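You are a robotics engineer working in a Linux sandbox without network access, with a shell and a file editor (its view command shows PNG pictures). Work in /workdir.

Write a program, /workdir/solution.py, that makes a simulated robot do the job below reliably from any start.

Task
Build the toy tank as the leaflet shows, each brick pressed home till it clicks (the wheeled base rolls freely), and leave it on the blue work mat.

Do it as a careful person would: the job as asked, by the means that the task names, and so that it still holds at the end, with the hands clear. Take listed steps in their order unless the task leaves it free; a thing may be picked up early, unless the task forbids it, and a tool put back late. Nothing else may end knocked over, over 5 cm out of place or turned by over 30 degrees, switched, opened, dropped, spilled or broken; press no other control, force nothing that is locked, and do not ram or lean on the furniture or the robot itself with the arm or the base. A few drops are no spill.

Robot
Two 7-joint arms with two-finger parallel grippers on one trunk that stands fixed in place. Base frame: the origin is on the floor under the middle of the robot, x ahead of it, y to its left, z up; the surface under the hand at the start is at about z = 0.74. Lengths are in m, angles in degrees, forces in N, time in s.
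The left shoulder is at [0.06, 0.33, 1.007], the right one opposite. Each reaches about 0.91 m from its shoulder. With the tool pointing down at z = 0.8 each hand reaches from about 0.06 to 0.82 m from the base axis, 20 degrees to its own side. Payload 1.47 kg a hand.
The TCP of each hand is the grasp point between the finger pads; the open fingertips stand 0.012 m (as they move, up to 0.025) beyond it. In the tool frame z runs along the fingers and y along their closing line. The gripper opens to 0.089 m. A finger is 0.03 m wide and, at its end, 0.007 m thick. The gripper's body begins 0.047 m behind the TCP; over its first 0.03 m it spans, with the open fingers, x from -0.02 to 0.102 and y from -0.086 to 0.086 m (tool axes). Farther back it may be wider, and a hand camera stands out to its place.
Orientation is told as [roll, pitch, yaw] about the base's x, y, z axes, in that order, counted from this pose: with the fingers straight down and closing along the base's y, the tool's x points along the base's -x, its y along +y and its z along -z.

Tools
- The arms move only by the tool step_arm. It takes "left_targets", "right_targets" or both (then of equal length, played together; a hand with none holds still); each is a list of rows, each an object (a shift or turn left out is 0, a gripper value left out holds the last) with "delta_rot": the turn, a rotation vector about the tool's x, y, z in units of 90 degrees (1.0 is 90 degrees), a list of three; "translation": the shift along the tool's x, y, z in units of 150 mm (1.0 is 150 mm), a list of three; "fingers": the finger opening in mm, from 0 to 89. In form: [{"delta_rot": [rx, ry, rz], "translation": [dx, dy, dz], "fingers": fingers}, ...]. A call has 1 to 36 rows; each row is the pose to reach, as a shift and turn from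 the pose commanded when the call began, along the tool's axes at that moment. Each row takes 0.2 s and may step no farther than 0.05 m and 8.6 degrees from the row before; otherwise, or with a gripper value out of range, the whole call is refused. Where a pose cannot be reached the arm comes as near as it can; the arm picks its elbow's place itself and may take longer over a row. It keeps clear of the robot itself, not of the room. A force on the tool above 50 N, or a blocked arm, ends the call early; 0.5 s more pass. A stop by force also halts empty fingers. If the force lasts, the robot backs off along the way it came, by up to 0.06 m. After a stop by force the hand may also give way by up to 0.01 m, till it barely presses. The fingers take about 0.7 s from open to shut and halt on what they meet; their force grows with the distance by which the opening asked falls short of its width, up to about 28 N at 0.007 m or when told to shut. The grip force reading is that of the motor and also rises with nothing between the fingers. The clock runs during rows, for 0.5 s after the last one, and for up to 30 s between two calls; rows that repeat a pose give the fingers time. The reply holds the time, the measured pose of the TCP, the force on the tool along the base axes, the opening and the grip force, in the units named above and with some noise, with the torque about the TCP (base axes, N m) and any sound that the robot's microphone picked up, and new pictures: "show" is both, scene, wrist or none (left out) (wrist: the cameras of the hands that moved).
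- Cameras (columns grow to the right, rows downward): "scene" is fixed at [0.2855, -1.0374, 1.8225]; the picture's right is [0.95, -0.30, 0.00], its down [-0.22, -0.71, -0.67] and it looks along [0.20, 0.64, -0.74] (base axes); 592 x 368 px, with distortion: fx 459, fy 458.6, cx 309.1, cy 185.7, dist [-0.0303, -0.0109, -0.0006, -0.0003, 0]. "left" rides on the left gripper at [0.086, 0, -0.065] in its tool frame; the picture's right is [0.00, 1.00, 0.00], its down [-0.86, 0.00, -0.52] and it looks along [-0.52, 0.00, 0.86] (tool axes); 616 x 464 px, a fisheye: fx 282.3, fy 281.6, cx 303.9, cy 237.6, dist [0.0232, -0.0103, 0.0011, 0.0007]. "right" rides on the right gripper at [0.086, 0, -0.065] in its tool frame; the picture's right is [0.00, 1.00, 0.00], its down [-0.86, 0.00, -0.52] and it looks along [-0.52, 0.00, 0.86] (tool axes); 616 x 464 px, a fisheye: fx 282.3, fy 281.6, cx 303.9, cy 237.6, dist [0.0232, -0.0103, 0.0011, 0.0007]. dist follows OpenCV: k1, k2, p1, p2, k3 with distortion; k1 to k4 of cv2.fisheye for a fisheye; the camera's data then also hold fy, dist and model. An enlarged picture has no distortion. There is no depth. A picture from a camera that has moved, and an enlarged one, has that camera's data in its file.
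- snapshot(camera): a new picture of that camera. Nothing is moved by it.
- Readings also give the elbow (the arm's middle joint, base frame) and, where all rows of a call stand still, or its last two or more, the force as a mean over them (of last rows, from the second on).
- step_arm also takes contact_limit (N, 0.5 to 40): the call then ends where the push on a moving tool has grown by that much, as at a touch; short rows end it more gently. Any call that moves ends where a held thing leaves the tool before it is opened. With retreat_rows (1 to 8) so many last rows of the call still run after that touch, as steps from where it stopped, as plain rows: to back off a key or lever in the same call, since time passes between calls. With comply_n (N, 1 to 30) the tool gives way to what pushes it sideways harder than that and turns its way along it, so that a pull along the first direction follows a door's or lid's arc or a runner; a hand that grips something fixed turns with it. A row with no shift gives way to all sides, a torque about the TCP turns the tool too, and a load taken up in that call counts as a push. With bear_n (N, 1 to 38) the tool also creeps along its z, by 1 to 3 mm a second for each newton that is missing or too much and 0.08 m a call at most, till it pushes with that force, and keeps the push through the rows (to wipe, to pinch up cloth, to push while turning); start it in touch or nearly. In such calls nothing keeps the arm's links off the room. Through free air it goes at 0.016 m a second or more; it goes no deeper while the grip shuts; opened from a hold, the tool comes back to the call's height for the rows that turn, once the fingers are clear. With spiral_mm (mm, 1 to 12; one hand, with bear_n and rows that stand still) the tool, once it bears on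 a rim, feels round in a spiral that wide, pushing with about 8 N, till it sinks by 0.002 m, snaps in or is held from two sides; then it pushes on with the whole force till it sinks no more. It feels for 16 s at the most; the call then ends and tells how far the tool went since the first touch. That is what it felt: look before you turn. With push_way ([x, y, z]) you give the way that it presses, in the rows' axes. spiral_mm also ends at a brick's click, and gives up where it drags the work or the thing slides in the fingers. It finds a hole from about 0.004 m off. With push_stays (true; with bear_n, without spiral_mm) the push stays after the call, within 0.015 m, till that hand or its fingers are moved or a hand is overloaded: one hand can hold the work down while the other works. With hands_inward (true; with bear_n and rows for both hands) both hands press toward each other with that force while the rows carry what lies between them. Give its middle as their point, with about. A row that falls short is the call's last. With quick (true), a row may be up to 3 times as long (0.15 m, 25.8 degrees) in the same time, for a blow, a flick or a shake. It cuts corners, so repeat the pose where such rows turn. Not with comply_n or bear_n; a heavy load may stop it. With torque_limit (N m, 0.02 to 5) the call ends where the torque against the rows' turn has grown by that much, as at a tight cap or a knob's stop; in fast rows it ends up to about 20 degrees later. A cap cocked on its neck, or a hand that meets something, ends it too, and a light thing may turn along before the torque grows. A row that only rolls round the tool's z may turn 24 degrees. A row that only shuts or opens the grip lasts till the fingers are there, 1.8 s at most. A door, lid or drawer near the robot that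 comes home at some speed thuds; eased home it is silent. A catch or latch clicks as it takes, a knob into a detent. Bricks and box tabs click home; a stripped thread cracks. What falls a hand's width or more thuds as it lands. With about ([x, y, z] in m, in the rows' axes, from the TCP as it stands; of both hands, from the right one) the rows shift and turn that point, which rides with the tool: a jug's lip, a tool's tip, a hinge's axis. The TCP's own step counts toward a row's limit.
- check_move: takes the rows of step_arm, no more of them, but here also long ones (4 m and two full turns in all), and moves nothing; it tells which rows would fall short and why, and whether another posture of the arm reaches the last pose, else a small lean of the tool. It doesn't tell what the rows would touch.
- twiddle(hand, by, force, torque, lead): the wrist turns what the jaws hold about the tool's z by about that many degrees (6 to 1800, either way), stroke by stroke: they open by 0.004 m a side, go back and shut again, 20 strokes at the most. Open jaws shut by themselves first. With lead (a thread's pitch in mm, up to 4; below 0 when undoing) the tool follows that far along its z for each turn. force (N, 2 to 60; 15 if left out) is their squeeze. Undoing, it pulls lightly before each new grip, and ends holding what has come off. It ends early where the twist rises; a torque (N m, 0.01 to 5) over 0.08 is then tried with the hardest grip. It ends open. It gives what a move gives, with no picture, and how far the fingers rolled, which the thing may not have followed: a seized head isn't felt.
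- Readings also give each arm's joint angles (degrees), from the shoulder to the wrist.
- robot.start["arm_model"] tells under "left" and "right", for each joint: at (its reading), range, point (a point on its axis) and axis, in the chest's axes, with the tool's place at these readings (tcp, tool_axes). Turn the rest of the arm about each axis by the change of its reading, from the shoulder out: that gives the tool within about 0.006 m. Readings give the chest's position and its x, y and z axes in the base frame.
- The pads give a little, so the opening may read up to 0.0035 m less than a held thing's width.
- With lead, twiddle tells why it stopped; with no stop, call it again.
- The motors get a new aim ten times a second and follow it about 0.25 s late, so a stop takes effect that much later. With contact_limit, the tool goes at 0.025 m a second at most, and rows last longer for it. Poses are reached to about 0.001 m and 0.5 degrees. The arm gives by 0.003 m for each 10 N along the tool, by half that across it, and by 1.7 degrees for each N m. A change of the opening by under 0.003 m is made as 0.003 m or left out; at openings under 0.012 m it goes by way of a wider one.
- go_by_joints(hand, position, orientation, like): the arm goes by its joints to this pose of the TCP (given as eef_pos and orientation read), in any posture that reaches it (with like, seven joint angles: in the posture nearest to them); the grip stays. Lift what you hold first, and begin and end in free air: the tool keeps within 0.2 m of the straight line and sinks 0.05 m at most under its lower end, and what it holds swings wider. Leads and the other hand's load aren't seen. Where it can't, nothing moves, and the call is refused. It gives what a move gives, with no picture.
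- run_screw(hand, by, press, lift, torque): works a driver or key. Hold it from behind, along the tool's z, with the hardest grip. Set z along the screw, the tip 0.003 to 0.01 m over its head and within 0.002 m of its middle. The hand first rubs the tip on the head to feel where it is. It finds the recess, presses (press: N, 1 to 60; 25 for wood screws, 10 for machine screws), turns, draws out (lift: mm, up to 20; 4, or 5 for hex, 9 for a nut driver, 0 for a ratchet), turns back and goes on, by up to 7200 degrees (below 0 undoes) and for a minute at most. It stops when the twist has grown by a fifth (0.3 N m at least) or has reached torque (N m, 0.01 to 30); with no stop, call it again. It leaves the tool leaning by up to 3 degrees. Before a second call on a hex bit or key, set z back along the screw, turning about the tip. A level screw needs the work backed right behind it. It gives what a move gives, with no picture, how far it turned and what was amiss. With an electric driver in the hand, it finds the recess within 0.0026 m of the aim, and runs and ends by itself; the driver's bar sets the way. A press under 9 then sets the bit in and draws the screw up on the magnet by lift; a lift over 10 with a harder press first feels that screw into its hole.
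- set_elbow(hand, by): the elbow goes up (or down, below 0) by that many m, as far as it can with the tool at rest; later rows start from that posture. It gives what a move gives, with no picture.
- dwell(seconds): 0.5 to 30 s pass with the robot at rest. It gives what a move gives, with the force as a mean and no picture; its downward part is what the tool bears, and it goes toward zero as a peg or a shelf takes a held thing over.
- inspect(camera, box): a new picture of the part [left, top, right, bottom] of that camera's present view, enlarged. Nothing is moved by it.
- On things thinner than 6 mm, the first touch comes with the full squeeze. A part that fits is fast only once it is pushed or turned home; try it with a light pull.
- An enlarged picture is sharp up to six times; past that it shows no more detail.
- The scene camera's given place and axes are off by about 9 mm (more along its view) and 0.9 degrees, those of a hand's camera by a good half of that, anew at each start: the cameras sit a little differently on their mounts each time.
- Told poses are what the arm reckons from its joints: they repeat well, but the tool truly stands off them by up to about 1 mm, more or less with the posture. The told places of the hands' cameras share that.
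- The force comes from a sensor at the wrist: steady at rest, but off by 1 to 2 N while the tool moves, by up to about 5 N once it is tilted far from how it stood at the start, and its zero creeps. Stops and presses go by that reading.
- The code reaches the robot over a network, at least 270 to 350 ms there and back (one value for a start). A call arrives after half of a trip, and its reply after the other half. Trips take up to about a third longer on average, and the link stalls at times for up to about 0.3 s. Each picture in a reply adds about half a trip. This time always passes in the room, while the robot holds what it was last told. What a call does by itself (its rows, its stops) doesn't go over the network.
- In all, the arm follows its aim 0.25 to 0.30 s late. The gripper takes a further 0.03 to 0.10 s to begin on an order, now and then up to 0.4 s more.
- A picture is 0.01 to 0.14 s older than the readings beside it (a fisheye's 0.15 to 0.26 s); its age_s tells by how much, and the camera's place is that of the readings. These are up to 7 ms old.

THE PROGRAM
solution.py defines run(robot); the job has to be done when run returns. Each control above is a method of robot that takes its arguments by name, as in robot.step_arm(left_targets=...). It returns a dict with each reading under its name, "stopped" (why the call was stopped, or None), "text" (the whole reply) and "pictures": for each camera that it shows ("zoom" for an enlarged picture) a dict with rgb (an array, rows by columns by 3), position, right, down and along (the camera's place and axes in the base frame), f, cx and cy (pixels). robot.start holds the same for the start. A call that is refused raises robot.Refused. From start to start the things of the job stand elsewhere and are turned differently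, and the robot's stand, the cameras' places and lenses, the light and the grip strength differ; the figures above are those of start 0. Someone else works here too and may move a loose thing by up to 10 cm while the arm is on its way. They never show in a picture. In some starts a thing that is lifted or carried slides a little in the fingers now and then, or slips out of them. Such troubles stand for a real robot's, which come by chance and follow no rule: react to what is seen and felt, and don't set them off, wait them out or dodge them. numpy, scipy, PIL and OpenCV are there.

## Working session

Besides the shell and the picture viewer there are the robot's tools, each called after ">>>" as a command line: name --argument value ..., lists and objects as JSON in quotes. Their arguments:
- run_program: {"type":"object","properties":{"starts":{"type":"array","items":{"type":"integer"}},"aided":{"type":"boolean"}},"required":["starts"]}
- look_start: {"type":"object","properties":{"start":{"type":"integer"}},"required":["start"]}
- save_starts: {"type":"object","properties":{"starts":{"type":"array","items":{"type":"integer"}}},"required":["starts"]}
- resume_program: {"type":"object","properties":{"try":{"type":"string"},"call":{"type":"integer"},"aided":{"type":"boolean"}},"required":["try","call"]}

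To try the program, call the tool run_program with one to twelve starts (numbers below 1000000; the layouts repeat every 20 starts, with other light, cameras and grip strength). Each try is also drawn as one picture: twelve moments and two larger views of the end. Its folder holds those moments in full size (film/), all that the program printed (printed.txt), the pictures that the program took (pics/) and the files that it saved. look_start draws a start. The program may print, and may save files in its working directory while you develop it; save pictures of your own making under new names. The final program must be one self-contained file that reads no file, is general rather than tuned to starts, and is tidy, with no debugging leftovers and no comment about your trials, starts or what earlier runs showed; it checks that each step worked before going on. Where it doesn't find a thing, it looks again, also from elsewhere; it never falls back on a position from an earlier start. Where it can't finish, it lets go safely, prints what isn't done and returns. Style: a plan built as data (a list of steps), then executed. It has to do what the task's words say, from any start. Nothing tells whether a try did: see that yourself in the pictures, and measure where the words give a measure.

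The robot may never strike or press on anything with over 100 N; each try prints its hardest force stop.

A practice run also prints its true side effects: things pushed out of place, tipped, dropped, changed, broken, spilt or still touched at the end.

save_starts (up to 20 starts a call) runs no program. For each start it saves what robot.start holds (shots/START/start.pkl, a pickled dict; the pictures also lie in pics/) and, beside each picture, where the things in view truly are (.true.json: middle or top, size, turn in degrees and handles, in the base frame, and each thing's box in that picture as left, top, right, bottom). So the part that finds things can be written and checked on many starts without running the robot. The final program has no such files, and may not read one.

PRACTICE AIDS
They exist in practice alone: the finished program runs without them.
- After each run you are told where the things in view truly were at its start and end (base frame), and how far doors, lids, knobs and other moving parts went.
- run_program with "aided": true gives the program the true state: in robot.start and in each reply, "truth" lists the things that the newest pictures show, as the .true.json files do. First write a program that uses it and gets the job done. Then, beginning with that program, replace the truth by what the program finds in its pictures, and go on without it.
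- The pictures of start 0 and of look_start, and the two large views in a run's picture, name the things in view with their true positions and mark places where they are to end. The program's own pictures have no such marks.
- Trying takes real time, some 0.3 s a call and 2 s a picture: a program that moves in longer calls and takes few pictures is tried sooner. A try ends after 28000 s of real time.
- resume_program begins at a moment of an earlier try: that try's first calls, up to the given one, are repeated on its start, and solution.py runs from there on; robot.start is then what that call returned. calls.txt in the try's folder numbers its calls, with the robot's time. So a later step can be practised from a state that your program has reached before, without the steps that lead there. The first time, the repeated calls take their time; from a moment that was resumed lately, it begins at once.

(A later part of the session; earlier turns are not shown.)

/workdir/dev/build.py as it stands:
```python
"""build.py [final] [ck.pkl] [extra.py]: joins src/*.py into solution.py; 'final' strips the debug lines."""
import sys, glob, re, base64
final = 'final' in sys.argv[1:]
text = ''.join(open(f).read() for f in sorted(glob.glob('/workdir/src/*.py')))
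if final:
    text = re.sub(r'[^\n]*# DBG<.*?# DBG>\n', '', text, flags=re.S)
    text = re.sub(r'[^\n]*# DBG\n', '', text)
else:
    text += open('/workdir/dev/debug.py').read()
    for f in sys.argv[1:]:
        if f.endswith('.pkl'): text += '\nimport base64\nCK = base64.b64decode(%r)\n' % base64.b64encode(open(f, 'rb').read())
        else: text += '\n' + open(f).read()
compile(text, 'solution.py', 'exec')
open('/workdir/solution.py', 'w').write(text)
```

```bash
cd /workdir && for s in 60 68 70 65; do echo == $s; grep -B5 -A4 "TROUBLE.*not gripped" runs/055_start$s/log.txt | cut -c1-130; done; echo == 64;  grep -B5 -A4 "TROUBLE" runs/055_start64/log.txt | cut -c1-130
```

```text
== 60
[189|247] shift right black 2x6 plate [ 407.22 -540.39] x -31.80 0
[194|252]   close look black 2x6 plate [ 0.27  0.18 -0.28  0.04  0.02 -0.03] 0.88
[199|257]   reply right stopped in row 10 (right hand): the force on the tool changed by as much as was asked; the commanded pose 
[199|257]   table touch True -0.05 [0.2 0.4 0.3]
[202|259]   gripped 0.00 31.60 22.20 [-0.05  0.12 -0.83  0.    0.1  -0.  ]
[204|261] TROUBLE the black 2x6 plate was not gripped
[211|271]     guess 56 black 2x6 plate [ 363.08 -466.53  740.55] share 0.91 shown 646
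[211|271]       colour [0.369, 0.343, 0.001]
[211|271]     guess 56 green 2x6 brick [ 366.74 -463.38  739.91] share 0.56 shown 671
[211|271]     guess 56 beige 2x4 plate [ 347.1  -466.32  740.5 ] share 0.85 shown 451
== 68
[384|479] fetch black 2x6 plate [614.83 111.72] 180 47.60 7.81
[387|483]   close look black 2x6 plate [ 2.08  0.73  0.16 -0.12  0.   -0.06] 0.90
[393|487]   reply right stopped in row 12 (right hand): the force on the tool changed by as much as was asked; the commanded pose 
[393|487]   table touch True 0.15 [-0.2 -0.3  0.4]
[396|489]   gripped 0.00 31.60 21.00 [ 0.57  0.65 -0.12 -0.2   0.1  -0.12]
[398|490] TROUBLE the black 2x6 plate was not gripped
[409|498]   elbow right -63.15 [ -45.1 -325.1 1286. ] [ -21.1 -290.9 1291.1]
[414|505]     guess 68 black 2x6 plate [647.32 174.79 740.13] share 0.83 shown 646
[414|505]       colour [0.39, 0.338, 0.0]
[414|505]     guess 68 green 2x6 brick [646.   168.05 740.14] share 0.36 shown 671
== 70
[704|775] fetch grey round brick [320.96 166.41] 180 31.60 7.98
[709|778]   close look grey round brick [ 1.81 -1.07  0.04  0.03 -0.03 -0.  ] 0.85
[715|781]   reply right stopped in row 13 (right hand): the force on the tool changed by as much as was asked; the commanded pose 
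[715|781]   table touch True -0.28 [-0.5  0.   0.8]
[718|783]   gripped 0.00 15.60 20.60 [ 0.   -0.45 -0.16 -0.    0.1   0.2 ]
[720|784] TROUBLE the grey round brick was not gripped
[731|790]   elbow right -61.35 [ -44.  -323.9 1285.9] [ -21.1 -292.2 1291. ]
[736|795]     guess 94 black round brick [487.15 -30.57 742.57] share 0.06 shown 72
[736|795]     guess 94 light green slope [462.96 -41.15 742.58] share 0.15 shown 302
[736|795]     guess 94 light green 1x3 brick [460.04 -33.88 742.57] share 0.16 shown 241
== 65
[1011|1678] shift left black 2x6 plate [385.07 265.16] x 0 0
[1020|1684]   close look black 2x6 plate [ 2.78 -0.46 -0.14  0.01  0.02 -0.12] 0.86
[1025|1686]   reply left stopped in row 9 (left hand): the force on the tool changed by as much as was asked; the commanded pose n
[1025|1686]   table touch True 0.69 [0.1 0.  0.2]
[1029|1688]   gripped 0.00 31.60 17.70 [ 0.29  0.14  0.03  0.    0.3  -0.2 ]
[1031|1689] TROUBLE the black 2x6 plate was not gripped
[1038|1697]     guess 111 black 2x6 plate [328.79 239.94 740.03] share 0.84 shown 636
[1038|1697]       colour [0.368, 0.341, 0.003]
[1038|1697]     guess 111 green 2x6 brick [331.78 237.41 739.43] share 0.60 shown 652
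[1038|1697]     guess 111 beige 2x4 plate [325.15 224.24 739.87] share 0.79 shown 441
== 64
[369|454] fetch black 2x6 plate [392.53 108.67] 0 47.60 7.92
[373|457]   elbow right -63.15 [ 214.  -231.1 1241. ] [ 200.  -220.2 1244.9]
[373|458]   close look black 2x6 plate [-0.75 -1.35 -0.4  -0.02 -0.02  0.38] 0.84
[378|461]   reply right stopped in row 6 (right hand): the force on the tool changed by as much as was asked; the commanded pose n
[378|461]   table touch True 10.36 [-0.2  0.1  0.8]
[378|461] TROUBLE the fingers did not get down beside the black 2x6 plate
[385|470]     guess 73 tank [562.49  29.88 742.59] share 0.90 shown 1808
[385|470]       colour [0.344, 0.332, 0.0]
[385|470]   found 73 ('tank', array([562.49,  29.88, 742.59]), np.float64(125.7))
[385|470]     guess 73 black round brick [662.76  -8.37 742.66] share 0.10 shown 92
```

```bash
cd /workdir && python dev/build.py final && python dev/names.py | grep -v "unused local"; wc -l solution.py; grep -n -i "dbg\|#.*start \|trial\|earlier" solution.py | head; sed -n 1,330p solution.py
```

```text
unused ['run']
unknown attrs ['CELL']
longest line 119 over 120: 0
2366 solution.py
"""Build the toy tank of the leaflet on the blue mat.

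The hand cameras find the parts by fitting brick models to enlarged pictures. The left arm brings
far parts to the right arm, which works through PLAN: it lines each part up by sight, feels it onto
its studs and presses until it clicks. Lengths are in mm, angles in degrees, forces in N.
"""
from contextlib import suppress
from copy import copy
from dataclasses import dataclass
from functools import partial
from itertools import islice, product

import cv2
import numpy as np
from numpy.linalg import inv, norm
from scipy.spatial import ConvexHull, cKDTree
from scipy.spatial.transform import Rotation

# ------------------------------------------------------------------------------------------ poses


def frame(xyz=(0, 0, 0), yaw=0.0, pitch=0.0, roll=0.0):
    """A pose, as a 4 x 4 matrix."""
    pose = np.eye(4)
    pose[:3, :3] = Rotation.from_euler('xyz', [roll, pitch, yaw], degrees=True).as_matrix()
    pose[:3, 3] = xyz
    return pose


def nudge(six):
    """The pose given by a shift and a rotation vector."""
    pose = np.eye(4)
    pose[:3, :3] = Rotation.from_rotvec(np.array(six[3:], float), degrees=True).as_matrix()
    pose[:3, 3] = six[:3]
    return pose


def about(pose, six):
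    """The pose shifted along, and turned round its own origin about, the outer frame's axes."""
    pivot = frame(pose[:3, 3])
    return pivot @ nudge(six) @ inv(pivot) @ pose


def params(pose):
    """The shift and the rotation vector of a pose."""
    return np.r_[pose[:3, 3], Rotation.from_matrix(pose[:3, :3]).as_rotvec(degrees=True)]


def apply(pose, points):
    return np.asarray(points, float) @ pose[:3, :3].T + pose[:3, 3]


def shifted(pose, shift):
    pose = pose.copy()
    pose[:len(shift), 3] += shift
    return pose


def raised(pose, height):
    return shifted(pose, (0, 0, height))


def yaw_of(pose):
    return np.degrees(np.arctan2(pose[1, 0] - pose[0, 1], pose[0, 0] + pose[1, 1]))


def tilt_of(pose):
    return np.degrees(np.arccos(np.clip(pose[2, 2], -1, 1)))


def levelled(pose):
    return frame(pose[:3, 3], yaw_of(pose))


def wrap(angle, period=360):
    return (angle + period / 2) % period - period / 2


def grid(xs, ys):
    """All points (x, y, 0), by rows of equal x."""
    return np.stack(np.meshgrid(xs, ys, [0.0], indexing='ij'), -1)[:, :, 0]


# ----------------------------------------------------------------------------------------- shapes

PITCH, LEVEL, PLAY, WALL = 16.0, 6.4, 0.2, 3.0
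STUD_HEIGHT, STUD_RADIUS, STUD_BORE = 4.25, 4.7, 2.9
DECK_HEIGHT, MAT_THICKNESS = 32.0, 2.0
CLEAR_EDGE, SHADED_EDGE = 1.0, 0.3


class Shape:
    """A solid made of prisms and cylinders, with points along its edges for fitting to pictures."""

    def __init__(self):
        self.hulls = []
        self.pieces = []
        self.corners = np.zeros((0, 3))
        self.cylinders = np.zeros((0, 5))
        self.points = np.zeros((0, 3))
        self.tangents = np.zeros((0, 3))
        self.weights = np.zeros(0)

    def _edge(self, points, tangents, weight):
        self.points = np.vstack([self.points, points])
        self.tangents = np.vstack([self.tangents, tangents])
        self.weights = np.r_[self.weights, np.broadcast_to(weight, len(points))]

    def _line(self, a, b):
        a, b = np.array(a, float), np.array(b, float)
        length = norm(b - a)
        count = max(1, int(length / 1.5))
        along = (1 + (np.arange(count) + 0.5) / count * (length - 2)) / length
        self._edge(a + along[:, None] * (b - a), np.tile((b - a) / length, (count, 1)),
                   SHADED_EDGE if a[2] == b[2] == 0 else CLEAR_EDGE)

    def _circle(self, x, y, z, radius, weight):
        turn = np.linspace(0, 2 * np.pi, int(radius * 2.1) * 2, endpoint=False)
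        cos, sin = np.cos(turn), np.sin(turn)
        points = np.c_[x + radius * cos, y + radius * sin, z + 0 * turn]
        self._edge(points, np.c_[-sin, cos, 0 * turn], weight)
        return points

    def prism(self, outline, y0, y1, edges=True):
        corners = np.array([(x, y, z) for x, z in outline for y in (y0, y1)], float)
        self.pieces.append(corners)
        self.corners = np.vstack([self.corners, corners])
        self.hulls.append(np.unique(ConvexHull(corners).equations.round(6), axis=0))
        if edges:
            for (x, z), (x_next, z_next) in zip(outline, outline[1:] + outline[:1]):
                self._line((x, y0, z), (x, y1, z))
                self._line((x, y0, z), (x_next, y0, z_next))
                self._line((x, y1, z), (x_next, y1, z_next))
        return self

    def box(self, x0, x1, y0, y1, z0, z1, edges=True):
        return self.prism([(x0, z0), (x1, z0), (x1, z1), (x0, z1)], y0, y1, edges)

    def cylinder(self, x, y, z, radius, height):
        self.cylinders = np.vstack([self.cylinders, [x, y, z, radius, height]])
        self.pieces.append(np.vstack([self._circle(x, y, z, radius, SHADED_EDGE),
                                      self._circle(x, y, z + height, radius, CLEAR_EDGE)]))
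        return self

    def studs(self, columns, rows, z, x0=0.0):
        for x, y, _ in grid(range(columns), range(rows)).reshape(-1, 3):
            x, y = x0 + (x - (columns - 1) / 2) * PITCH, (y - (rows - 1) / 2) * PITCH
            self.cylinder(x, y, z, STUD_RADIUS, STUD_HEIGHT)
            self._circle(x, y, z + STUD_HEIGHT, STUD_BORE, CLEAR_EDGE)
        return self

    def hollow(self, a, b, circular=False):
        """Adds the inner rim of the walls to the underside, whose half sizes are given."""
        a, b = a - WALL, b - WALL
        if circular:
            self._circle(0, 0, 0, a, CLEAR_EDGE)
        else:
            for side in (-1, 1):
                self._line((-a, side * b, 0), (a, side * b, 0))
                self._line((side * a, -b, 0), (side * a, b, 0))
        return self

    def joined(self, other, pose):
        """This solid together with another, which stands upright at the given pose."""
        both = Shape()
        both.hulls = self.hulls + [hull @ inv(pose) for hull in other.hulls]
        both.pieces = self.pieces + [apply(pose, piece) for piece in other.pieces]
        both.corners = np.vstack([self.corners, apply(pose, other.corners)])
        both.cylinders = np.vstack([self.cylinders, np.c_[apply(pose, other.cylinders[:, :3]),
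                                                          other.cylinders[:, 3:]]])
        both._edge(self.points, self.tangents, self.weights)
        both._edge(apply(pose, other.points), other.tangents @ pose[:3, :3].T, other.weights)
        return both

    def outline(self):
        """Points that stand for the solid when clearances are worked out."""
        return np.vstack([self.points[::2], self.corners])

    def hides(self, points, eye):
        """Which of the points this solid hides from the eye."""
        rays = eye - points
        reach = norm(rays, axis=1)
        rays /= reach[:, None]
        hidden = np.zeros(len(points), bool)
        with np.errstate(all='ignore'):
            for hull in self.hulls:
                rate = rays @ hull[:, :3].T + 1e-9
                cross = -(points @ hull[:, :3].T + hull[:, 3] + 0.02) / rate
                enter = np.where(rate < 0, cross, 0).max(1, initial=0)
                leave = np.minimum(np.where(rate > 0, cross, np.inf).min(1), reach)
                hidden |= leave - enter > 0.25
            left = np.flatnonzero(~hidden)
            if len(self.cylinders):
                x, y, z, radius, height = self.cylinders.T.astype(np.float32)
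                (px, py, pz), (rx, ry, rz) = (v[left].T[..., None].astype(np.float32) for v in (points, rays))
                a = rx ** 2 + ry ** 2 + 1e-9
                b = (px - x) * rx + (py - y) * ry
                root = np.sqrt(b * b - a * ((px - x) ** 2 + (py - y) ** 2 - (radius - 0.02) ** 2))
                foot, top = (z + 0.02 - pz) / rz, (z + height - 0.02 - pz) / rz
                enter = np.maximum(np.maximum((-b - root) / a, np.minimum(foot, top)), 0)
                leave = np.minimum((root - b) / a, np.maximum(foot, top))
                hidden[left] = (leave - enter > 0.25).any(1)
        return hidden

    def seen_from(self, eye):
        """The edge points in sight, the cylinders' flanks among them, with tangents and weights."""
        points = [self.points]
        for x, y, z, radius, height in self.cylinders:
            away = np.hypot(eye[0] - x, eye[1] - y)
            if away > 2 * radius:
                turns = np.arctan2(eye[1] - y, eye[0] - x) + np.array([-1, 1]) * np.arccos(radius / away)
                points.append([(x + radius * np.cos(turn), y + radius * np.sin(turn), z + up)
                               for turn in turns for up in np.arange(1.3, height - 1, 1.5)])
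        points = np.vstack(points)
        flanks = len(points) - len(self.points)
        tangents = np.vstack([self.tangents, np.tile((0, 0, 1.0), (flanks, 1))])
        weights = np.r_[self.weights, np.full(flanks, CLEAR_EDGE)]
        seen = ~self.hides(points, eye)
        return points[seen], tangents[seen], weights[seen]


class MatCorner(Shape):
    """Two sides of the mat. Their upper edge shows from within, and their lower edge from without."""

    def seen_from(self, eye):
        tangents = np.repeat(np.eye(3)[:2], 100, axis=0)
        points = tangents * np.tile(np.linspace(8, 200, 100), 2)[:, None]
        points[:, 2] = MAT_THICKNESS * (tangents[:, 1::-1] @ eye[:2] > 0)
        return points, tangents, np.full(len(points), CLEAR_EDGE)


def half(studs):
    """Half the length of a part with so many studs in a row."""
    return studs * PITCH / 2 - PLAY


def brick(columns, rows, levels):
    a, b, top = half(columns), half(rows), levels * LEVEL
    return Shape().box(-a, a, -b, b, 0, top).studs(columns, rows, top).hollow(a, b)


def round_brick(columns, rows, levels):
    radius, top = half(columns), levels * LEVEL
    return Shape().cylinder(0, 0, 0, radius, top).studs(columns, rows, top).hollow(radius, radius, circular=True)


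def sloped_brick(columns, rows, levels):
    a, b, top = half(columns), half(rows), levels * LEVEL
    outline = [(-a, 0), (a, 0), (a, 7.5), (0, top), (-a, top)]
    return Shape().prism(outline, -b, b).studs(1, rows, top, -PITCH / 2).hollow(a, b)


def wheeled_base(columns, rows, levels):
    a, b, top = half(columns), half(rows), levels * LEVEL
    shape = Shape().box(-a, a, -b, b, top - 9.6, top).studs(columns, rows, top)
    for x in (-48, 0, 48):
        tyre = [(x + 14 * np.cos(turn), 14 + 14 * np.sin(turn)) for turn in np.arange(16) * np.pi / 8]
        shape.prism(tyre, -45, -33, edges=False).prism(tyre, 33, 45, edges=False)
    return shape


class Kind:
    """A kind of part. Its x runs along the tank, and its origin is the middle of its underside."""

    def __init__(self, name, colour, form, columns, rows, levels):
        self.name, self.colour, self.model = name, colour, (form, columns, rows, levels)
        self.shape = form(columns, rows, levels)
        self.is_tank = False
        self.half = np.array([half(columns), half(rows)])
        self.height = levels * LEVEL
        self.middle = np.array([0, 0, self.height / 2])
        self.round = form is round_brick
        self.peg = columns == rows == 1
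        self.sloped = form is sloped_brick
        self.period = 360 if self.sloped else 15 if self.peg else 90 if self.round else 180     # its symmetry
        a, b = self.half * (0.7 if self.round else 1) - 1.5
        self.footprint = grid(np.linspace(-a, a, columns + 1), np.linspace(-b, b, rows + 1)).reshape(-1, 3)


# ------------------------------------------------------------------------------------------- plan

BASE = Kind('wheeled base', 'dark', wheeled_base, 8, 4, 5)
BLACK_PLATE = Kind('black 2x6 plate', 'dark', brick, 2, 6, 1)
GREEN_BRICK = Kind('green 2x6 brick', 'green', brick, 6, 2, 3)
GREEN_SLOPE = Kind('green slope', 'green', sloped_brick, 2, 4, 3)
YELLOW_PEG = Kind('yellow round brick', 'yellow', round_brick, 1, 1, 3)
GREY_PEG = Kind('grey round brick', 'grey', round_brick, 1, 1, 3)
BLACK_PEG = Kind('black round brick', 'black', round_brick, 1, 1, 3)
BEIGE_PLATE = Kind('beige 2x4 plate', 'beige', brick, 2, 4, 1)
LIME_SLOPE = Kind('light green slope', 'lime', sloped_brick, 2, 4, 3)
LIME_BRICK = Kind('light green 2x4 brick', 'lime', brick, 2, 4, 3)
BARREL = Kind('dark grey 1x8 brick', 'dark', brick, 8, 1, 3)
BROWN_DRUM = Kind('brown round brick', 'brown', round_brick, 2, 2, 3)
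LIME_BAR = Kind('light green 1x3 brick', 'lime', brick, 3, 1, 3)
GREEN_PLATE = Kind('green 2x3 plate', 'green', brick, 3, 2, 1)
BEIGE_DISC = Kind('beige round plate', 'beige', round_brick, 2, 2, 1)


@dataclass(frozen=True)
class Step:
    panel: int                  # the leaflet's picture
    kind: Kind
    at: tuple                   # the part's middle, in studs from the tank's rear right corner
    level: int                  # plate heights over the deck
    studs: int                  # how many studs it goes onto
    across: str                 # the tank's axis along which the fingers close
    offset: float = 0.0         # the fingers' middle from the part's, along the other axis
    tips: float = 5.5           # the fingertips' height over the part's underside
    side: tuple = (0, 0)        # the free side to come from, where the part goes against another
    ledge: bool = False         # whether the part behind it offers a rim, one plate high, to get caught on
    press: tuple = (0, 0)       # where the shut fingers press on it, from its middle

    @property
    def slot(self):
        """The part's pose in the tank's frame."""
        return frame(((self.at[0] - 4) * PITCH, (self.at[1] - 3) * PITCH, DECK_HEIGHT + self.level * LEVEL))

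    @property
    def rests(self):
        """The heights at which the part may rest while it is not lined up."""
        return (STUD_HEIGHT, LEVEL) if self.ledge else (STUD_HEIGHT,)

    @property
    def force(self):
        """A push that is enough to send the part home."""
        return 5.0 + 3.0 * self.studs


PLAN = [
    Step(2, BLACK_PLATE, (4, 3), 0, 8, 'x', tips=2.5),
```

```bash
cd /workdir && cp solution.py /tmp/final_057.py
```

```text
(no output)
```

>>> run_program --starts '[113,114,115,116,117,118,119,102,105,107,109,110]'

```text
start 113: the program ran to its end; ended at 1733 s after 905 calls; force stops 1, the hardest at 50 N; side effects: none; picture: runs/057_start113/film.png
truly, at the start (base frame, m): blue work mat top [0.55, -0.15, 0.742], turned -90.0 degrees; dark grey wheeled base middle [0.597, -0.446, 0.758], turned -46.0 degrees; black two-by-six building plate middle [0.371, 0.051, 0.745], turned -123.0 degrees; black two-by-six building plate middle [0.358, -0.157, 0.745], turned 93.0 degrees; black two-by-six building plate middle [0.42, -0.3, 0.746], turned 6.0 degrees; green two-by-six brick middle [0.664, 0.249, 0.752], turned 102.0 degrees; green two-by-six brick middle [0.481, 0.117, 0.752], turned 82.0 degrees; yellow round brick middle [0.535, 0.029, 0.752], turned -28.0 degrees; yellow round brick middle [0.419, -0.579, 0.752], turned -152.0 degrees; green two-by-four sloped brick middle [0.419, 0.316, 0.752], turned 150.0 degrees; beige two-by-four building plate middle [0.47, -0.578, 0.745], turned 83.0 degrees; grey round brick middle [0.386, -0.075, 0.752], turned 100.0 degrees; light green two-by-four sloped brick middle [0.65, -0.3, 0.753], turned 0.0 degrees; light green two-by-four brick middle [0.385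, 0.147, 0.752], turned 158.0 degrees; brown round brick middle [0.326, -0.277, 0.752], turned -44.0 degrees; dark grey one-by-eight brick middle [0.381, -0.431, 0.752], turned -5.0 degrees
truly, at the end (base frame, m): blue work mat top [0.55, -0.15, 0.742], turned -90.0 degrees; dark grey wheeled base middle [0.532, -0.14, 0.76], turned -67.0 degrees; black two-by-six building plate middle [0.551, -0.185, 0.779], turned -157.0 degrees; black two-by-six building plate middle [0.532, -0.14, 0.779], turned 23.0 degrees; black two-by-six building plate middle [0.514, -0.096, 0.779], turned 23.0 degrees; green two-by-six brick middle [0.555, -0.113, 0.792], turned 113.0 degrees; green two-by-six brick middle [0.496, -0.138, 0.792], turned 113.0 degrees; yellow round brick middle [0.591, -0.176, 0.792], turned -37.0 degrees; yellow round brick middle [0.517, -0.208, 0.792], turned -100.0 degrees; green two-by-four sloped brick middle [0.551, -0.185, 0.792], turned -67.0 degrees; beige two-by-four building plate middle [0.514, -0.096, 0.805], turned -157.0 degrees; grey round brick middle [0.54, -0.18, 0.811], turned 77.0 degrees; light green two-by-four sloped brick middle [0.65, -0.3, 0.753], turned 0.0 degrees; light green two-by-four brick middle [0.385, 0.147, 0.752], turned 158.0 degrees; brown round brick middle [0.326, -0.277, 0.752], turned -44.0 degrees; dark grey one-by-eight brick middle [0.381, -0.431, 0.752], turned -5.0 degrees
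Stopped, because the light green slope could not be fetched. Not done:
  press on a light green slope (picture 6)
  press on a light green 2x4 brick (picture 6)
  press on a brown round brick (picture 7)
  press on a dark grey 1x8 brick (picture 7)
  press on a black round brick (picture 8)
  press on a light green 1x3 brick (picture 8)
  press on a green 2x3 plate (picture 9)
  press on a black round brick (picture 9)
  press on a beige round plate (picture 10)
  leave the tank on the mat

start 114: the program ran to its end; ended at 1678 s after 882 calls; force stops 0; side effects: none; picture: runs/057_start114/film.png
truly, at the start (base frame, m): blue work mat top [0.55, -0.15, 0.742], turned -90.0 degrees; dark grey wheeled base middle [0.608, -0.422, 0.758], turned -177.0 degrees; black two-by-six building plate middle [0.617, 0.084, 0.745], turned 89.0 degrees; black two-by-six building plate middle [0.383, 0.043, 0.745], turned -83.0 degrees; black two-by-six building plate middle [0.383, -0.511, 0.745], turned 24.0 degrees; green two-by-six brick middle [0.512, 0.37, 0.752], turned -50.0 degrees; green two-by-six brick middle [0.383, 0.325, 0.752], turned 6.0 degrees; yellow round brick middle [0.429, 0.273, 0.752], turned 70.0 degrees; yellow round brick middle [0.357, -0.292, 0.752], turned -171.0 degrees; green two-by-four sloped brick middle [0.559, 0.224, 0.752], turned -57.0 degrees; beige two-by-four building plate middle [0.549, -0.32, 0.745], turned 42.0 degrees; grey round brick middle [0.347, 0.243, 0.752], turned 156.0 degrees; light green two-by-four sloped brick middle [0.395, -0.077, 0.752], turned 13.0 degrees; light green two-by-four brick middle [0.721, 0.197, 0.752], turned -64.0 degrees; brown round brick middle [0.566, -0.515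, 0.752], turned 129.0 degrees; dark grey one-by-eight brick middle [0.465, -0.309, 0.753], turned 73.0 degrees
truly, at the end (base frame, m): blue work mat top [0.55, -0.15, 0.742], turned -90.0 degrees; dark grey wheeled base middle [0.554, -0.116, 0.76], turned -69.0 degrees; black two-by-six building plate middle [0.571, -0.16, 0.779], turned 21.0 degrees; black two-by-six building plate middle [0.537, -0.071, 0.779], turned -159.0 degrees; black two-by-six building plate middle [0.554, -0.116, 0.779], turned 21.0 degrees; green two-by-six brick middle [0.578, -0.089, 0.792], turned 111.0 degrees; green two-by-six brick middle [0.518, -0.112, 0.792], turned 111.0 degrees; yellow round brick middle [0.611, -0.153, 0.792], turned 48.0 degrees; yellow round brick middle [0.537, -0.182, 0.792], turned -149.0 degrees; green two-by-four sloped brick middle [0.571, -0.16, 0.792], turned -69.0 degrees; beige two-by-four building plate middle [0.537, -0.071, 0.805], turned 21.0 degrees; grey round brick middle [0.561, -0.156, 0.811], turned 132.0 degrees; light green two-by-four sloped brick middle [0.56, -0.13, 0.811], turned -69.0 degrees; light green two-by-four brick middle [0.548, -0.101, 0.811], turned 21.0 degrees; brown round brick middle [0.537, -0.071, 0.818], turned -69.0 degrees; dark grey one-by-eight brick middle [0.558, -0.148, 0.83], turned 111.0 degrees
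The tank stands on the mat, and all 19 parts clicked home.

start 115: the program ran to its end; ended at 2064 s after 1108 calls; force stops 0; side effects: none; picture: runs/057_start115/film.png
truly, at the start (base frame, m): blue work mat top [0.6, -0.05, 0.742], turned -90.0 degrees; dark grey wheeled base middle [0.668, -0.402, 0.758], turned 129.0 degrees; black two-by-six building plate middle [0.666, 0.136, 0.745], turned 159.0 degrees; black two-by-six building plate middle [0.423, -0.084, 0.745], turned 66.0 degrees; black two-by-six building plate middle [0.481, -0.329, 0.745], turned -90.0 degrees; green two-by-six brick middle [0.439, 0.423, 0.752], turned -74.0 degrees; green two-by-six brick middle [0.551, 0.218, 0.752], turned 45.0 degrees; yellow round brick middle [0.437, 0.042, 0.752], turned -123.0 degrees; yellow round brick middle [0.385, -0.3, 0.752], turned 145.0 degrees; green two-by-four sloped brick middle [0.623, 0.357, 0.752], turned 5.0 degrees; beige two-by-four building plate middle [0.55, -0.486, 0.745], turned -109.0 degrees; grey round brick middle [0.391, 0.136, 0.752], turned 159.0 degrees; light green two-by-four sloped brick middle [0.598, -0.262, 0.752], turned 104.0 degrees; light green two-by-four brick middle [0.452, 0.321, 0.752], turned -99.0 degrees; brown round brick middle [0.477, -0.463, 0.752], turned 22.0 degrees; dark grey one-by-eight brick middle [0.425, -0.313, 0.752], turned 92.0 degrees
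truly, at the end (base frame, m): blue work mat top [0.6, -0.05, 0.742], turned -90.0 degrees; dark grey wheeled base middle [0.596, -0.065, 0.76], turned 114.0 degrees; black two-by-six building plate middle [0.616, -0.109, 0.779], turned -156.0 degrees; black two-by-six building plate middle [0.596, -0.065, 0.779], turned 24.0 degrees; black two-by-six building plate middle [0.576, -0.021, 0.779], turned -156.0 degrees; green two-by-six brick middle [0.619, -0.038, 0.792], turned -66.0 degrees; green two-by-six brick middle [0.56, -0.064, 0.792], turned 114.0 degrees; yellow round brick middle [0.656, -0.1, 0.792], turned -144.0 degrees; yellow round brick middle [0.582, -0.133, 0.792], turned 165.0 degrees; green two-by-four sloped brick middle [0.616, -0.109, 0.792], turned -66.0 degrees; beige two-by-four building plate middle [0.577, -0.021, 0.805], turned -156.0 degrees; grey round brick middle [0.605, -0.105, 0.811], turned 123.0 degrees; light green two-by-four sloped brick middle [0.603, -0.08, 0.811], turned -66.0 degrees; light green two-by-four brick middle [0.59, -0.051, 0.811], turned 24.0 degrees; brown round brick middle [0.577, -0.021, 0.818], turned 114.0 degrees; dark grey one-by-eight brick middle [0.602, -0.098, 0.831], turned 114.0 degrees
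The tank stands on the mat, and all 19 parts clicked home.

start 116: the program ran to its end; ended at 1599 s after 846 calls; force stops 0; side effects: none; picture: runs/057_start116/film.png
truly, at the start (base frame, m): blue work mat top [0.6, -0.1, 0.742], turned -90.0 degrees; dark grey wheeled base middle [0.651, -0.409, 0.758], turned 25.0 degrees; black two-by-six building plate middle [0.57, 0.38, 0.745], turned -111.0 degrees; black two-by-six building plate middle [0.808, 0.155, 0.745], turned 173.0 degrees; black two-by-six building plate middle [0.658, -0.265, 0.747], turned 80.0 degrees; green two-by-six brick middle [0.594, 0.19, 0.752], turned -91.0 degrees; green two-by-six brick middle [0.5, 0.159, 0.752], turned -171.0 degrees; yellow round brick middle [0.409, 0.046, 0.752], turned -76.0 degrees; yellow round brick middle [0.487, -0.303, 0.752], turned 30.0 degrees; green two-by-four sloped brick middle [0.517, 0.082, 0.752], turned -99.0 degrees; beige two-by-four building plate middle [0.455, -0.582, 0.745], turned 169.0 degrees; grey round brick middle [0.433, 0.005, 0.752], turned 35.0 degrees; light green two-by-four sloped brick middle [0.423, -0.278, 0.752], turned 30.0 degrees; light green two-by-four brick middle [0.438, 0.243, 0.752], turned 81.0 degrees; brown round brick middle [0.614, -0.546, 0.752], turned 174.0 degrees; dark grey one-by-eight brick middle [0.512, -0.477, 0.752], turned -89.0 degrees
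truly, at the end (base frame, m): blue work mat top [0.6, -0.1, 0.742], turned -90.0 degrees; dark grey wheeled base middle [0.591, -0.069, 0.76], turned 115.0 degrees; black two-by-six building plate middle [0.57, -0.026, 0.779], turned -155.0 degrees; black two-by-six building plate middle [0.612, -0.113, 0.779], turned -155.0 degrees; black two-by-six building plate middle [0.591, -0.069, 0.779], turned 25.0 degrees; green two-by-six brick middle [0.613, -0.041, 0.792], turned -65.0 degrees; green two-by-six brick middle [0.555, -0.069, 0.792], turned -65.0 degrees; yellow round brick middle [0.651, -0.103, 0.792], turned -96.0 degrees; yellow round brick middle [0.579, -0.137, 0.792], turned 55.0 degrees; green two-by-four sloped brick middle [0.612, -0.113, 0.792], turned -65.0 degrees; beige two-by-four building plate middle [0.57, -0.026, 0.805], turned -155.0 degrees; grey round brick middle [0.601, -0.109, 0.811], turned 16.0 degrees; light green two-by-four sloped brick middle [0.598, -0.084, 0.811], turned -65.0 degrees; light green two-by-four brick middle [0.584, -0.055, 0.811], turned -155.0 degrees; brown round brick middle [0.57, -0.026, 0.818], turned -64.0 degrees; dark grey one-by-eight brick middle [0.598, -0.102, 0.831], turned 115.0 degrees
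The tank stands on the mat, and all 19 parts clicked home.

start 117: the program ran to its end; ended at 1825 s after 918 calls; force stops 0; side effects: none; picture: runs/057_start117/film.png
truly, at the start (base frame, m): blue work mat top [0.55, -0.1, 0.742], turned -90.0 degrees; dark grey wheeled base middle [0.571, -0.479, 0.758], turned -87.0 degrees; black two-by-six building plate middle [0.422, 0.058, 0.747], turned 130.0 degrees; black two-by-six building plate middle [0.55, 0.061, 0.745], turned -5.0 degrees; black two-by-six building plate middle [0.396, -0.272, 0.745], turned -166.0 degrees; green two-by-six brick middle [0.718, 0.172, 0.752], turned 43.0 degrees; green two-by-six brick middle [0.519, 0.354, 0.752], turned 160.0 degrees; yellow round brick middle [0.35, -0.093, 0.752], turned -116.0 degrees; yellow round brick middle [0.399, -0.113, 0.752], turned 118.0 degrees; green two-by-four sloped brick middle [0.38, 0.168, 0.752], turned -136.0 degrees; beige two-by-four building plate middle [0.504, -0.295, 0.745], turned 55.0 degrees; grey round brick middle [0.613, 0.173, 0.752], turned -168.0 degrees; light green two-by-four sloped brick middle [0.393, -0.531, 0.752], turned -77.0 degrees; light green two-by-four brick middle [0.44, 0.274, 0.752], turned -148.0 degrees; brown round brick middle [0.407, -0.465, 0.752], turned -46.0 degrees; dark grey one-by-eight brick middle [0.465, -0.42, 0.752], turned 88.0 degrees
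truly, at the end (base frame, m): dark grey wheeled base middle [0.534, -0.11, 0.76], turned -65.0 degrees; black two-by-six building plate middle [0.514, -0.067, 0.779], turned 25.0 degrees; black two-by-six building plate middle [0.555, -0.154, 0.779], turned 25.0 degrees; black two-by-six building plate middle [0.534, -0.11, 0.779], turned -155.0 degrees; green two-by-six brick middle [0.556, -0.082, 0.792], turned 115.0 degrees; green two-by-six brick middle [0.499, -0.109, 0.792], turned -65.0 degrees; yellow round brick middle [0.522, -0.178, 0.792], turned -135.0 degrees; yellow round brick middle [0.595, -0.144, 0.792], turned -7.0 degrees; green two-by-four sloped brick middle [0.555, -0.154, 0.792], turned -65.0 degrees; beige two-by-four building plate middle [0.514, -0.067, 0.805], turned 25.0 degrees; grey round brick middle [0.544, -0.15, 0.811], turned 172.0 degrees; light green two-by-four sloped brick middle [0.541, -0.125, 0.811], turned -65.0 degrees; light green two-by-four brick middle [0.528, -0.096, 0.811], turned -155.0 degrees; brown round brick middle [0.514, -0.067, 0.818], turned 115.0 degrees; dark grey one-by-eight brick middle [0.541, -0.142, 0.831], turned -65.0 degrees; light green one-by-three brick middle [0.538, -0.099, 0.831], turned 115.0 degrees
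The tank stands on the mat, and all 19 parts clicked home.

start 118: the program ran to its end; ended at 1370 s after 717 calls; force stops 0; side effects: none; picture: runs/057_start118/film.png
truly, at the start (base frame, m): blue work mat top [0.5, -0.1, 0.742], turned -90.0 degrees; dark grey wheeled base middle [0.615, -0.509, 0.758], turned 112.0 degrees; black two-by-six building plate middle [0.459, 0.104, 0.745], turned -66.0 degrees; black two-by-six building plate middle [0.439, 0.231, 0.745], turned -177.0 degrees; black two-by-six building plate middle [0.417, -0.442, 0.745], turned 73.0 degrees; green two-by-six brick middle [0.367, 0.349, 0.752], turned -151.0 degrees; green two-by-six brick middle [0.564, 0.085, 0.752], turned -25.0 degrees; yellow round brick middle [0.351, 0.151, 0.752], turned -48.0 degrees; yellow round brick middle [0.434, -0.348, 0.752], turned -81.0 degrees; green two-by-four sloped brick middle [0.333, 0.242, 0.752], turned 3.0 degrees; beige two-by-four building plate middle [0.334, -0.502, 0.745], turned -107.0 degrees; grey round brick middle [0.279, -0.044, 0.752], turned 112.0 degrees; light green two-by-four sloped brick middle [0.542, -0.292, 0.752], turned 170.0 degrees; light green two-by-four brick middle [0.624, 0.281, 0.752], turned 136.0 degrees; brown round brick middle [0.492, -0.412, 0.752], turned -115.0 degrees; dark grey one-by-eight brick middle [0.357, -0.163, 0.753], turned 46.0 degrees
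truly, at the end (base frame, m): dark grey wheeled base middle [0.486, -0.115, 0.76], turned 116.0 degrees; black two-by-six building plate middle [0.465, -0.072, 0.779], turned -154.0 degrees; black two-by-six building plate middle [0.507, -0.158, 0.779], turned -154.0 degrees; black two-by-six building plate middle [0.486, -0.115, 0.779], turned -153.0 degrees; green two-by-six brick middle [0.507, -0.086, 0.792], turned -64.0 degrees; green two-by-six brick middle [0.45, -0.115, 0.792], turned -64.0 degrees; yellow round brick middle [0.547, -0.147, 0.792], turned -81.0 degrees; yellow round brick middle [0.475, -0.183, 0.792], turned -55.0 degrees; green two-by-four sloped brick middle [0.507, -0.158, 0.792], turned -64.0 degrees; beige two-by-four building plate middle [0.465, -0.072, 0.805], turned 27.0 degrees; grey round brick middle [0.497, -0.154, 0.811], turned 93.0 degrees; light green two-by-four sloped brick middle [0.493, -0.129, 0.811], turned -64.0 degrees; light green two-by-four brick middle [0.479, -0.1, 0.811], turned -153.0 degrees; brown round brick middle [0.465, -0.072, 0.818], turned 27.0 degrees; dark grey one-by-eight brick middle [0.493, -0.147, 0.831], turned 116.0 degrees; light green one-by-three brick middle [0.49, -0.104, 0.831], turned 116.0 degrees
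The tank stands on the mat, and all 19 parts clicked home.

start 119: the program ran to its end; ended at 1491 s after 760 calls; force stops 0; side effects: none; picture: runs/057_start119/film.png
truly, at the start (base frame, m): blue work mat top [0.65, -0.2, 0.742], turned -90.0 degrees; dark grey wheeled base middle [0.72, -0.576, 0.758], turned 86.0 degrees; black two-by-six building plate middle [0.633, 0.218, 0.745], turned 87.0 degrees; black two-by-six building plate middle [0.626, 0.065, 0.745], turned 146.0 degrees; black two-by-six building plate middle [0.742, -0.408, 0.745], turned 93.0 degrees; green two-by-six brick middle [0.731, 0.234, 0.752], turned -136.0 degrees; green two-by-six brick middle [0.5, -0.154, 0.753], turned -64.0 degrees; yellow round brick middle [0.547, 0.218, 0.752], turned -57.0 degrees; yellow round brick middle [0.605, -0.515, 0.752], turned 136.0 degrees; green two-by-four sloped brick middle [0.484, -0.014, 0.752], turned -174.0 degrees; beige two-by-four building plate middle [0.598, -0.616, 0.745], turned 125.0 degrees; grey round brick middle [0.483, -0.075, 0.752], turned 136.0 degrees; light green two-by-four sloped brick middle [0.488, -0.405, 0.752], turned 39.0 degrees; light green two-by-four brick middle [0.484, 0.182, 0.752], turned -116.0 degrees; brown round brick middle [0.481, -0.311, 0.752], turned -79.0 degrees; dark grey one-by-eight brick middle [0.597, -0.419, 0.752], turned -153.0 degrees
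truly, at the end (base frame, m): dark grey wheeled base middle [0.618, -0.224, 0.76], turned 99.0 degrees; black two-by-six building plate middle [0.626, -0.271, 0.779], turned 9.0 degrees; black two-by-six building plate middle [0.611, -0.177, 0.779], turned -171.0 degrees; black two-by-six building plate middle [0.618, -0.224, 0.779], turned -171.0 degrees; green two-by-six brick middle [0.647, -0.203, 0.792], turned -81.0 degrees; green two-by-six brick middle [0.584, -0.213, 0.792], turned -81.0 degrees; yellow round brick middle [0.667, -0.273, 0.792], turned -78.0 degrees; yellow round brick middle [0.588, -0.286, 0.792], turned 161.0 degrees; green two-by-four sloped brick middle [0.626, -0.271, 0.792], turned -81.0 degrees; beige two-by-four building plate middle [0.611, -0.177, 0.805], turned -171.0 degrees; grey round brick middle [0.617, -0.265, 0.811], turned 116.0 degrees; light green two-by-four sloped brick middle [0.621, -0.24, 0.811], turned -81.0 degrees; light green two-by-four brick middle [0.616, -0.208, 0.811], turned 9.0 degrees; brown round brick middle [0.611, -0.177, 0.818], turned 99.0 degrees; dark grey one-by-eight brick middle [0.616, -0.257, 0.831], turned -81.0 degrees; light green one-by-three brick middle [0.625, -0.215, 0.831], turned 99.0 degrees
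The tank stands on the mat, and all 19 parts clicked home.

start 102: the program ran to its end; ended at 1469 s after 790 calls; force stops 0; side effects: none; picture: runs/057_start102/film.png
truly, at the start (base frame, m): blue work mat top [0.45, -0.1, 0.742], turned -90.0 degrees; dark grey wheeled base middle [0.613, -0.382, 0.758], turned 103.0 degrees; black two-by-six building plate middle [0.534, 0.213, 0.745], turned 10.0 degrees; black two-by-six building plate middle [0.346, 0.2, 0.745], turned -105.0 degrees; black two-by-six building plate middle [0.296, -0.335, 0.745], turned 126.0 degrees; green two-by-six brick middle [0.329, 0.315, 0.752], turned -99.0 degrees; green two-by-six brick middle [0.463, 0.082, 0.752], turned -179.0 degrees; yellow round brick middle [0.334, 0.453, 0.752], turned 101.0 degrees; yellow round brick middle [0.372, -0.383, 0.752], turned -85.0 degrees; green two-by-four sloped brick middle [0.286, -0.016, 0.752], turned -94.0 degrees; beige two-by-four building plate middle [0.458, -0.551, 0.745], turned -159.0 degrees; grey round brick middle [0.249, 0.202, 0.752], turned 117.0 degrees; light green two-by-four sloped brick middle [0.48, -0.4, 0.752], turned 79.0 degrees; light green two-by-four brick middle [0.263, 0.107, 0.752], turned -76.0 degrees; brown round brick middle [0.266, -0.437, 0.752], turned -130.0 degrees; dark grey one-by-eight brick middle [0.264, -0.143, 0.752], turned 130.0 degrees
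truly, at the end (base frame, m): blue work mat top [0.45, -0.1, 0.742], turned -90.0 degrees; dark grey wheeled base middle [0.459, -0.133, 0.76], turned 118.0 degrees; black two-by-six building plate middle [0.437, -0.091, 0.779], turned -152.0 degrees; black two-by-six building plate middle [0.482, -0.176, 0.779], turned -152.0 degrees; black two-by-six building plate middle [0.459, -0.133, 0.779], turned -152.0 degrees; green two-by-six brick middle [0.439, -0.162, 0.792], turned 118.0 degrees; green two-by-six brick middle [0.495, -0.132, 0.792], turned 118.0 degrees; yellow round brick middle [0.398, -0.102, 0.792], turned 68.0 degrees; yellow round brick middle [0.468, -0.065, 0.792], turned -43.0 degrees; green two-by-four sloped brick middle [0.437, -0.091, 0.792], turned 118.0 degrees; beige two-by-four building plate middle [0.482, -0.175, 0.805], turned -152.0 degrees; grey round brick middle [0.448, -0.094, 0.811], turned 70.0 degrees; light green two-by-four sloped brick middle [0.452, -0.119, 0.811], turned 118.0 degrees; light green two-by-four brick middle [0.467, -0.147, 0.811], turned -152.0 degrees; brown round brick middle [0.482, -0.176, 0.818], turned -152.0 degrees; dark grey one-by-eight brick middle [0.451, -0.101, 0.83], turned -62.0 degrees
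The tank stands on the mat, and all 19 parts clicked home.

start 105: the program ran to its end; ended at 1554 s after 809 calls; force stops 0; side effects: none; picture: runs/057_start105/film.png
truly, at the start (base frame, m): blue work mat top [0.45, -0.15, 0.742], turned -90.0 degrees; dark grey wheeled base middle [0.563, -0.482, 0.758], turned -173.0 degrees; black two-by-six building plate middle [0.387, 0.265, 0.745], turned 99.0 degrees; black two-by-six building plate middle [0.413, 0.113, 0.745], turned -134.0 degrees; black two-by-six building plate middle [0.298, -0.364, 0.745], turned 39.0 degrees; green two-by-six brick middle [0.556, 0.158, 0.752], turned -102.0 degrees; green two-by-six brick middle [0.532, 0.03, 0.752], turned -9.0 degrees; yellow round brick middle [0.255, -0.277, 0.752], turned 140.0 degrees; yellow round brick middle [0.308, -0.298, 0.752], turned -6.0 degrees; green two-by-four sloped brick middle [0.326, 0.125, 0.752], turned 19.0 degrees; beige two-by-four building plate middle [0.449, -0.612, 0.745], turned 46.0 degrees; grey round brick middle [0.325, 0.344, 0.752], turned 112.0 degrees; light green two-by-four sloped brick middle [0.452, -0.355, 0.752], turned -98.0 degrees; light green two-by-four brick middle [0.464, 0.246, 0.752], turned -154.0 degrees; brown round brick middle [0.386, -0.47, 0.752], turned 155.0 degrees; dark grey one-by-eight brick middle [0.267, -0.144, 0.752], turned -123.0 degrees
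truly, at the end (base frame, m): dark grey wheeled base middle [0.463, -0.139, 0.76], turned -66.0 degrees; black two-by-six building plate middle [0.482, -0.183, 0.779], turned -156.0 degrees; black two-by-six building plate middle [0.444, -0.095, 0.779], turned -156.0 degrees; black two-by-six building plate middle [0.463, -0.139, 0.779], turned 24.0 degrees; green two-by-six brick middle [0.486, -0.111, 0.792], turned -66.0 degrees; green two-by-six brick middle [0.427, -0.137, 0.792], turned -66.0 degrees; yellow round brick middle [0.449, -0.206, 0.792], turned 149.0 degrees; yellow round brick middle [0.522, -0.174, 0.792], turned 16.0 degrees; green two-by-four sloped brick middle [0.482, -0.183, 0.792], turned -66.0 degrees; beige two-by-four building plate middle [0.444, -0.095, 0.805], turned 24.0 degrees; grey round brick middle [0.472, -0.178, 0.811], turned 75.0 degrees; light green two-by-four sloped brick middle [0.469, -0.153, 0.811], turned -66.0 degrees; light green two-by-four brick middle [0.457, -0.124, 0.811], turned -156.0 degrees; brown round brick middle [0.444, -0.095, 0.818], turned -66.0 degrees; dark grey one-by-eight brick middle [0.468, -0.171, 0.831], turned -66.0 degrees; light green one-by-three brick middle [0.467, -0.128, 0.831], turned -66.0 degrees
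The tank stands on the mat, and all 19 parts clicked home.

start 107: the program ran to its end; ended at 1740 s after 834 calls; force stops 0; side effects: none; picture: runs/057_start107/film.png
truly, at the start (base frame, m): blue work mat top [0.6, -0.1, 0.742], turned -90.0 degrees; dark grey wheeled base middle [0.614, -0.509, 0.758], turned -5.0 degrees; black two-by-six building plate middle [0.53, 0.482, 0.745], turned -16.0 degrees; black two-by-six building plate middle [0.637, 0.124, 0.745], turned -87.0 degrees; black two-by-six building plate middle [0.529, -0.37, 0.745], turned 159.0 degrees; green two-by-six brick middle [0.61, 0.274, 0.752], turned -85.0 degrees; green two-by-six brick middle [0.694, 0.265, 0.752], turned -105.0 degrees; yellow round brick middle [0.487, 0.089, 0.752], turned 170.0 degrees; yellow round brick middle [0.588, -0.591, 0.752], turned -78.0 degrees; green two-by-four sloped brick middle [0.551, 0.321, 0.752], turned -13.0 degrees; beige two-by-four building plate middle [0.751, -0.368, 0.745], turned -100.0 degrees; grey round brick middle [0.46, 0.242, 0.752], turned -110.0 degrees; light green two-by-four sloped brick middle [0.415, -0.307, 0.752], turned 39.0 degrees; light green two-by-four brick middle [0.564, 0.118, 0.752], turned -31.0 degrees; brown round brick middle [0.487, -0.468, 0.752], turned -108.0 degrees; dark grey one-by-eight brick middle [0.437, -0.03, 0.752], turned 76.0 degrees
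truly, at the end (base frame, m): dark grey wheeled base middle [0.574, -0.13, 0.76], turned 111.0 degrees; black two-by-six building plate middle [0.591, -0.175, 0.779], turned 21.0 degrees; black two-by-six building plate middle [0.556, -0.085, 0.779], turned 21.0 degrees; black two-by-six building plate middle [0.574, -0.13, 0.779], turned 21.0 degrees; green two-by-six brick middle [0.538, -0.127, 0.792], turned -69.0 degrees; green two-by-six brick middle [0.598, -0.103, 0.792], turned -69.0 degrees; yellow round brick middle [0.632, -0.167, 0.792], turned 145.0 degrees; yellow round brick middle [0.557, -0.197, 0.792], turned -26.0 degrees; green two-by-four sloped brick middle [0.591, -0.175, 0.792], turned -69.0 degrees; beige two-by-four building plate middle [0.556, -0.085, 0.805], turned -158.0 degrees; grey round brick middle [0.581, -0.17, 0.811], turned -149.0 degrees; light green two-by-four sloped brick middle [0.58, -0.145, 0.811], turned -68.0 degrees; light green two-by-four brick middle [0.568, -0.115, 0.811], turned 22.0 degrees; brown round brick middle [0.556, -0.085, 0.818], turned 22.0 degrees; dark grey one-by-eight brick middle [0.578, -0.163, 0.831], turned 111.0 degrees; light green one-by-three brick middle [0.578, -0.12, 0.831], turned 112.0 degrees
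The tank stands on the mat, and all 19 parts clicked home.

start 109: the program ran to its end; ended at 2063 s after 1088 calls; force stops 0; side effects: none; picture: runs/057_start109/film.png
truly, at the start (base frame, m): blue work mat top [0.6, -0.05, 0.742], turned -90.0 degrees; dark grey wheeled base middle [0.654, -0.375, 0.758], turned 160.0 degrees; black two-by-six building plate middle [0.616, 0.202, 0.745], turned -4.0 degrees; black two-by-six building plate middle [0.429, 0.089, 0.745], turned -11.0 degrees; black two-by-six building plate middle [0.603, -0.236, 0.745], turned 115.0 degrees; green two-by-six brick middle [0.687, 0.127, 0.752], turned 36.0 degrees; green two-by-six brick middle [0.654, 0.271, 0.752], turned -164.0 degrees; yellow round brick middle [0.438, -0.244, 0.752], turned 162.0 degrees; yellow round brick middle [0.719, -0.244, 0.752], turned -118.0 degrees; green two-by-four sloped brick middle [0.545, 0.407, 0.752], turned -19.0 degrees; beige two-by-four building plate middle [0.468, -0.412, 0.745], turned -13.0 degrees; grey round brick middle [0.47, -0.097, 0.752], turned 10.0 degrees; light green two-by-four sloped brick middle [0.416, -0.038, 0.752], turned -63.0 degrees; light green two-by-four brick middle [0.466, 0.372, 0.752], turned 112.0 degrees; brown round brick middle [0.423, -0.101, 0.752], turned 15.0 degrees; dark grey one-by-eight brick middle [0.483, -0.282, 0.752], turned -94.0 degrees
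truly, at the end (base frame, m): blue work mat top [0.6, -0.05, 0.742], turned -90.0 degrees; dark grey wheeled base middle [0.585, -0.024, 0.76], turned 120.0 degrees; black two-by-six building plate middle [0.609, -0.065, 0.779], turned 30.0 degrees; black two-by-six building plate middle [0.562, 0.018, 0.779], turned 30.0 degrees; black two-by-six building plate middle [0.585, -0.024, 0.779], turned -150.0 degrees; green two-by-six brick middle [0.55, -0.026, 0.792], turned 120.0 degrees; green two-by-six brick middle [0.605, 0.006, 0.792], turned -60.0 degrees; yellow round brick middle [0.578, -0.092, 0.792], turned 177.0 degrees; yellow round brick middle [0.648, -0.053, 0.792], turned 31.0 degrees; green two-by-four sloped brick middle [0.609, -0.065, 0.792], turned -60.0 degrees; beige two-by-four building plate middle [0.561, 0.018, 0.805], turned 30.0 degrees; grey round brick middle [0.598, -0.062, 0.811], turned -125.0 degrees; light green two-by-four sloped brick middle [0.593, -0.038, 0.811], turned -60.0 degrees; light green two-by-four brick middle [0.577, -0.01, 0.811], turned -150.0 degrees; brown round brick middle [0.562, 0.018, 0.818], turned 120.0 degrees; dark grey one-by-eight brick middle [0.594, -0.055, 0.831], turned -60.0 degrees
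The tank stands on the mat, and all 19 parts clicked home.

start 110: the program ran to its end; ended at 1263 s after 655 calls; force stops 0; side effects: none; picture: runs/057_start110/film.png
truly, at the start (base frame, m): blue work mat top [0.5, -0.1, 0.742], turned -90.0 degrees; dark grey wheeled base middle [0.593, -0.414, 0.758], turned -7.0 degrees; black two-by-six building plate middle [0.383, 0.347, 0.745], turned 156.0 degrees; black two-by-six building plate middle [0.344, -0.02, 0.745], turned -64.0 degrees; black two-by-six building plate middle [0.3, -0.38, 0.745], turned -87.0 degrees; green two-by-six brick middle [0.614, 0.091, 0.752], turned 98.0 degrees; green two-by-six brick middle [0.521, 0.085, 0.752], turned 62.0 degrees; yellow round brick middle [0.466, 0.263, 0.752], turned -146.0 degrees; yellow round brick middle [0.462, -0.312, 0.752], turned 7.0 degrees; green two-by-four sloped brick middle [0.426, 0.183, 0.752], turned 144.0 degrees; beige two-by-four building plate middle [0.447, -0.523, 0.745], turned 94.0 degrees; grey round brick middle [0.322, 0.165, 0.752], turned 5.0 degrees; light green two-by-four sloped brick middle [0.526, -0.262, 0.752], turned -76.0 degrees; light green two-by-four brick middle [0.63, 0.251, 0.752], turned 128.0 degrees; brown round brick middle [0.399, -0.296, 0.752], turned -32.0 degrees; dark grey one-by-eight brick middle [0.398, -0.587, 0.752], turned -84.0 degrees
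truly, at the end (base frame, m): dark grey wheeled base middle [0.482, -0.108, 0.76], turned 116.0 degrees; black two-by-six building plate middle [0.503, -0.152, 0.779], turned 26.0 degrees; black two-by-six building plate middle [0.46, -0.065, 0.779], turned -154.0 degrees; black two-by-six building plate middle [0.482, -0.108, 0.779], turned 26.0 degrees; green two-by-six brick middle [0.503, -0.08, 0.792], turned 116.0 degrees; green two-by-six brick middle [0.446, -0.108, 0.792], turned 116.0 degrees; yellow round brick middle [0.542, -0.141, 0.792], turned -15.0 degrees; yellow round brick middle [0.47, -0.176, 0.792], turned 33.0 degrees; green two-by-four sloped brick middle [0.503, -0.152, 0.792], turned -64.0 degrees; beige two-by-four building plate middle [0.461, -0.065, 0.805], turned -154.0 degrees; grey round brick middle [0.492, -0.148, 0.811], turned -29.0 degrees; light green two-by-four sloped brick middle [0.489, -0.123, 0.811], turned -64.0 degrees; light green two-by-four brick middle [0.475, -0.094, 0.811], turned -154.0 degrees; brown round brick middle [0.461, -0.065, 0.818], turned 116.0 degrees; dark grey one-by-eight brick middle [0.489, -0.141, 0.831], turned 116.0 degrees; light green one-by-three brick middle [0.485, -0.098, 0.831], turned -64.0 degrees
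The tank stands on the mat, and all 19 parts clicked home.
```

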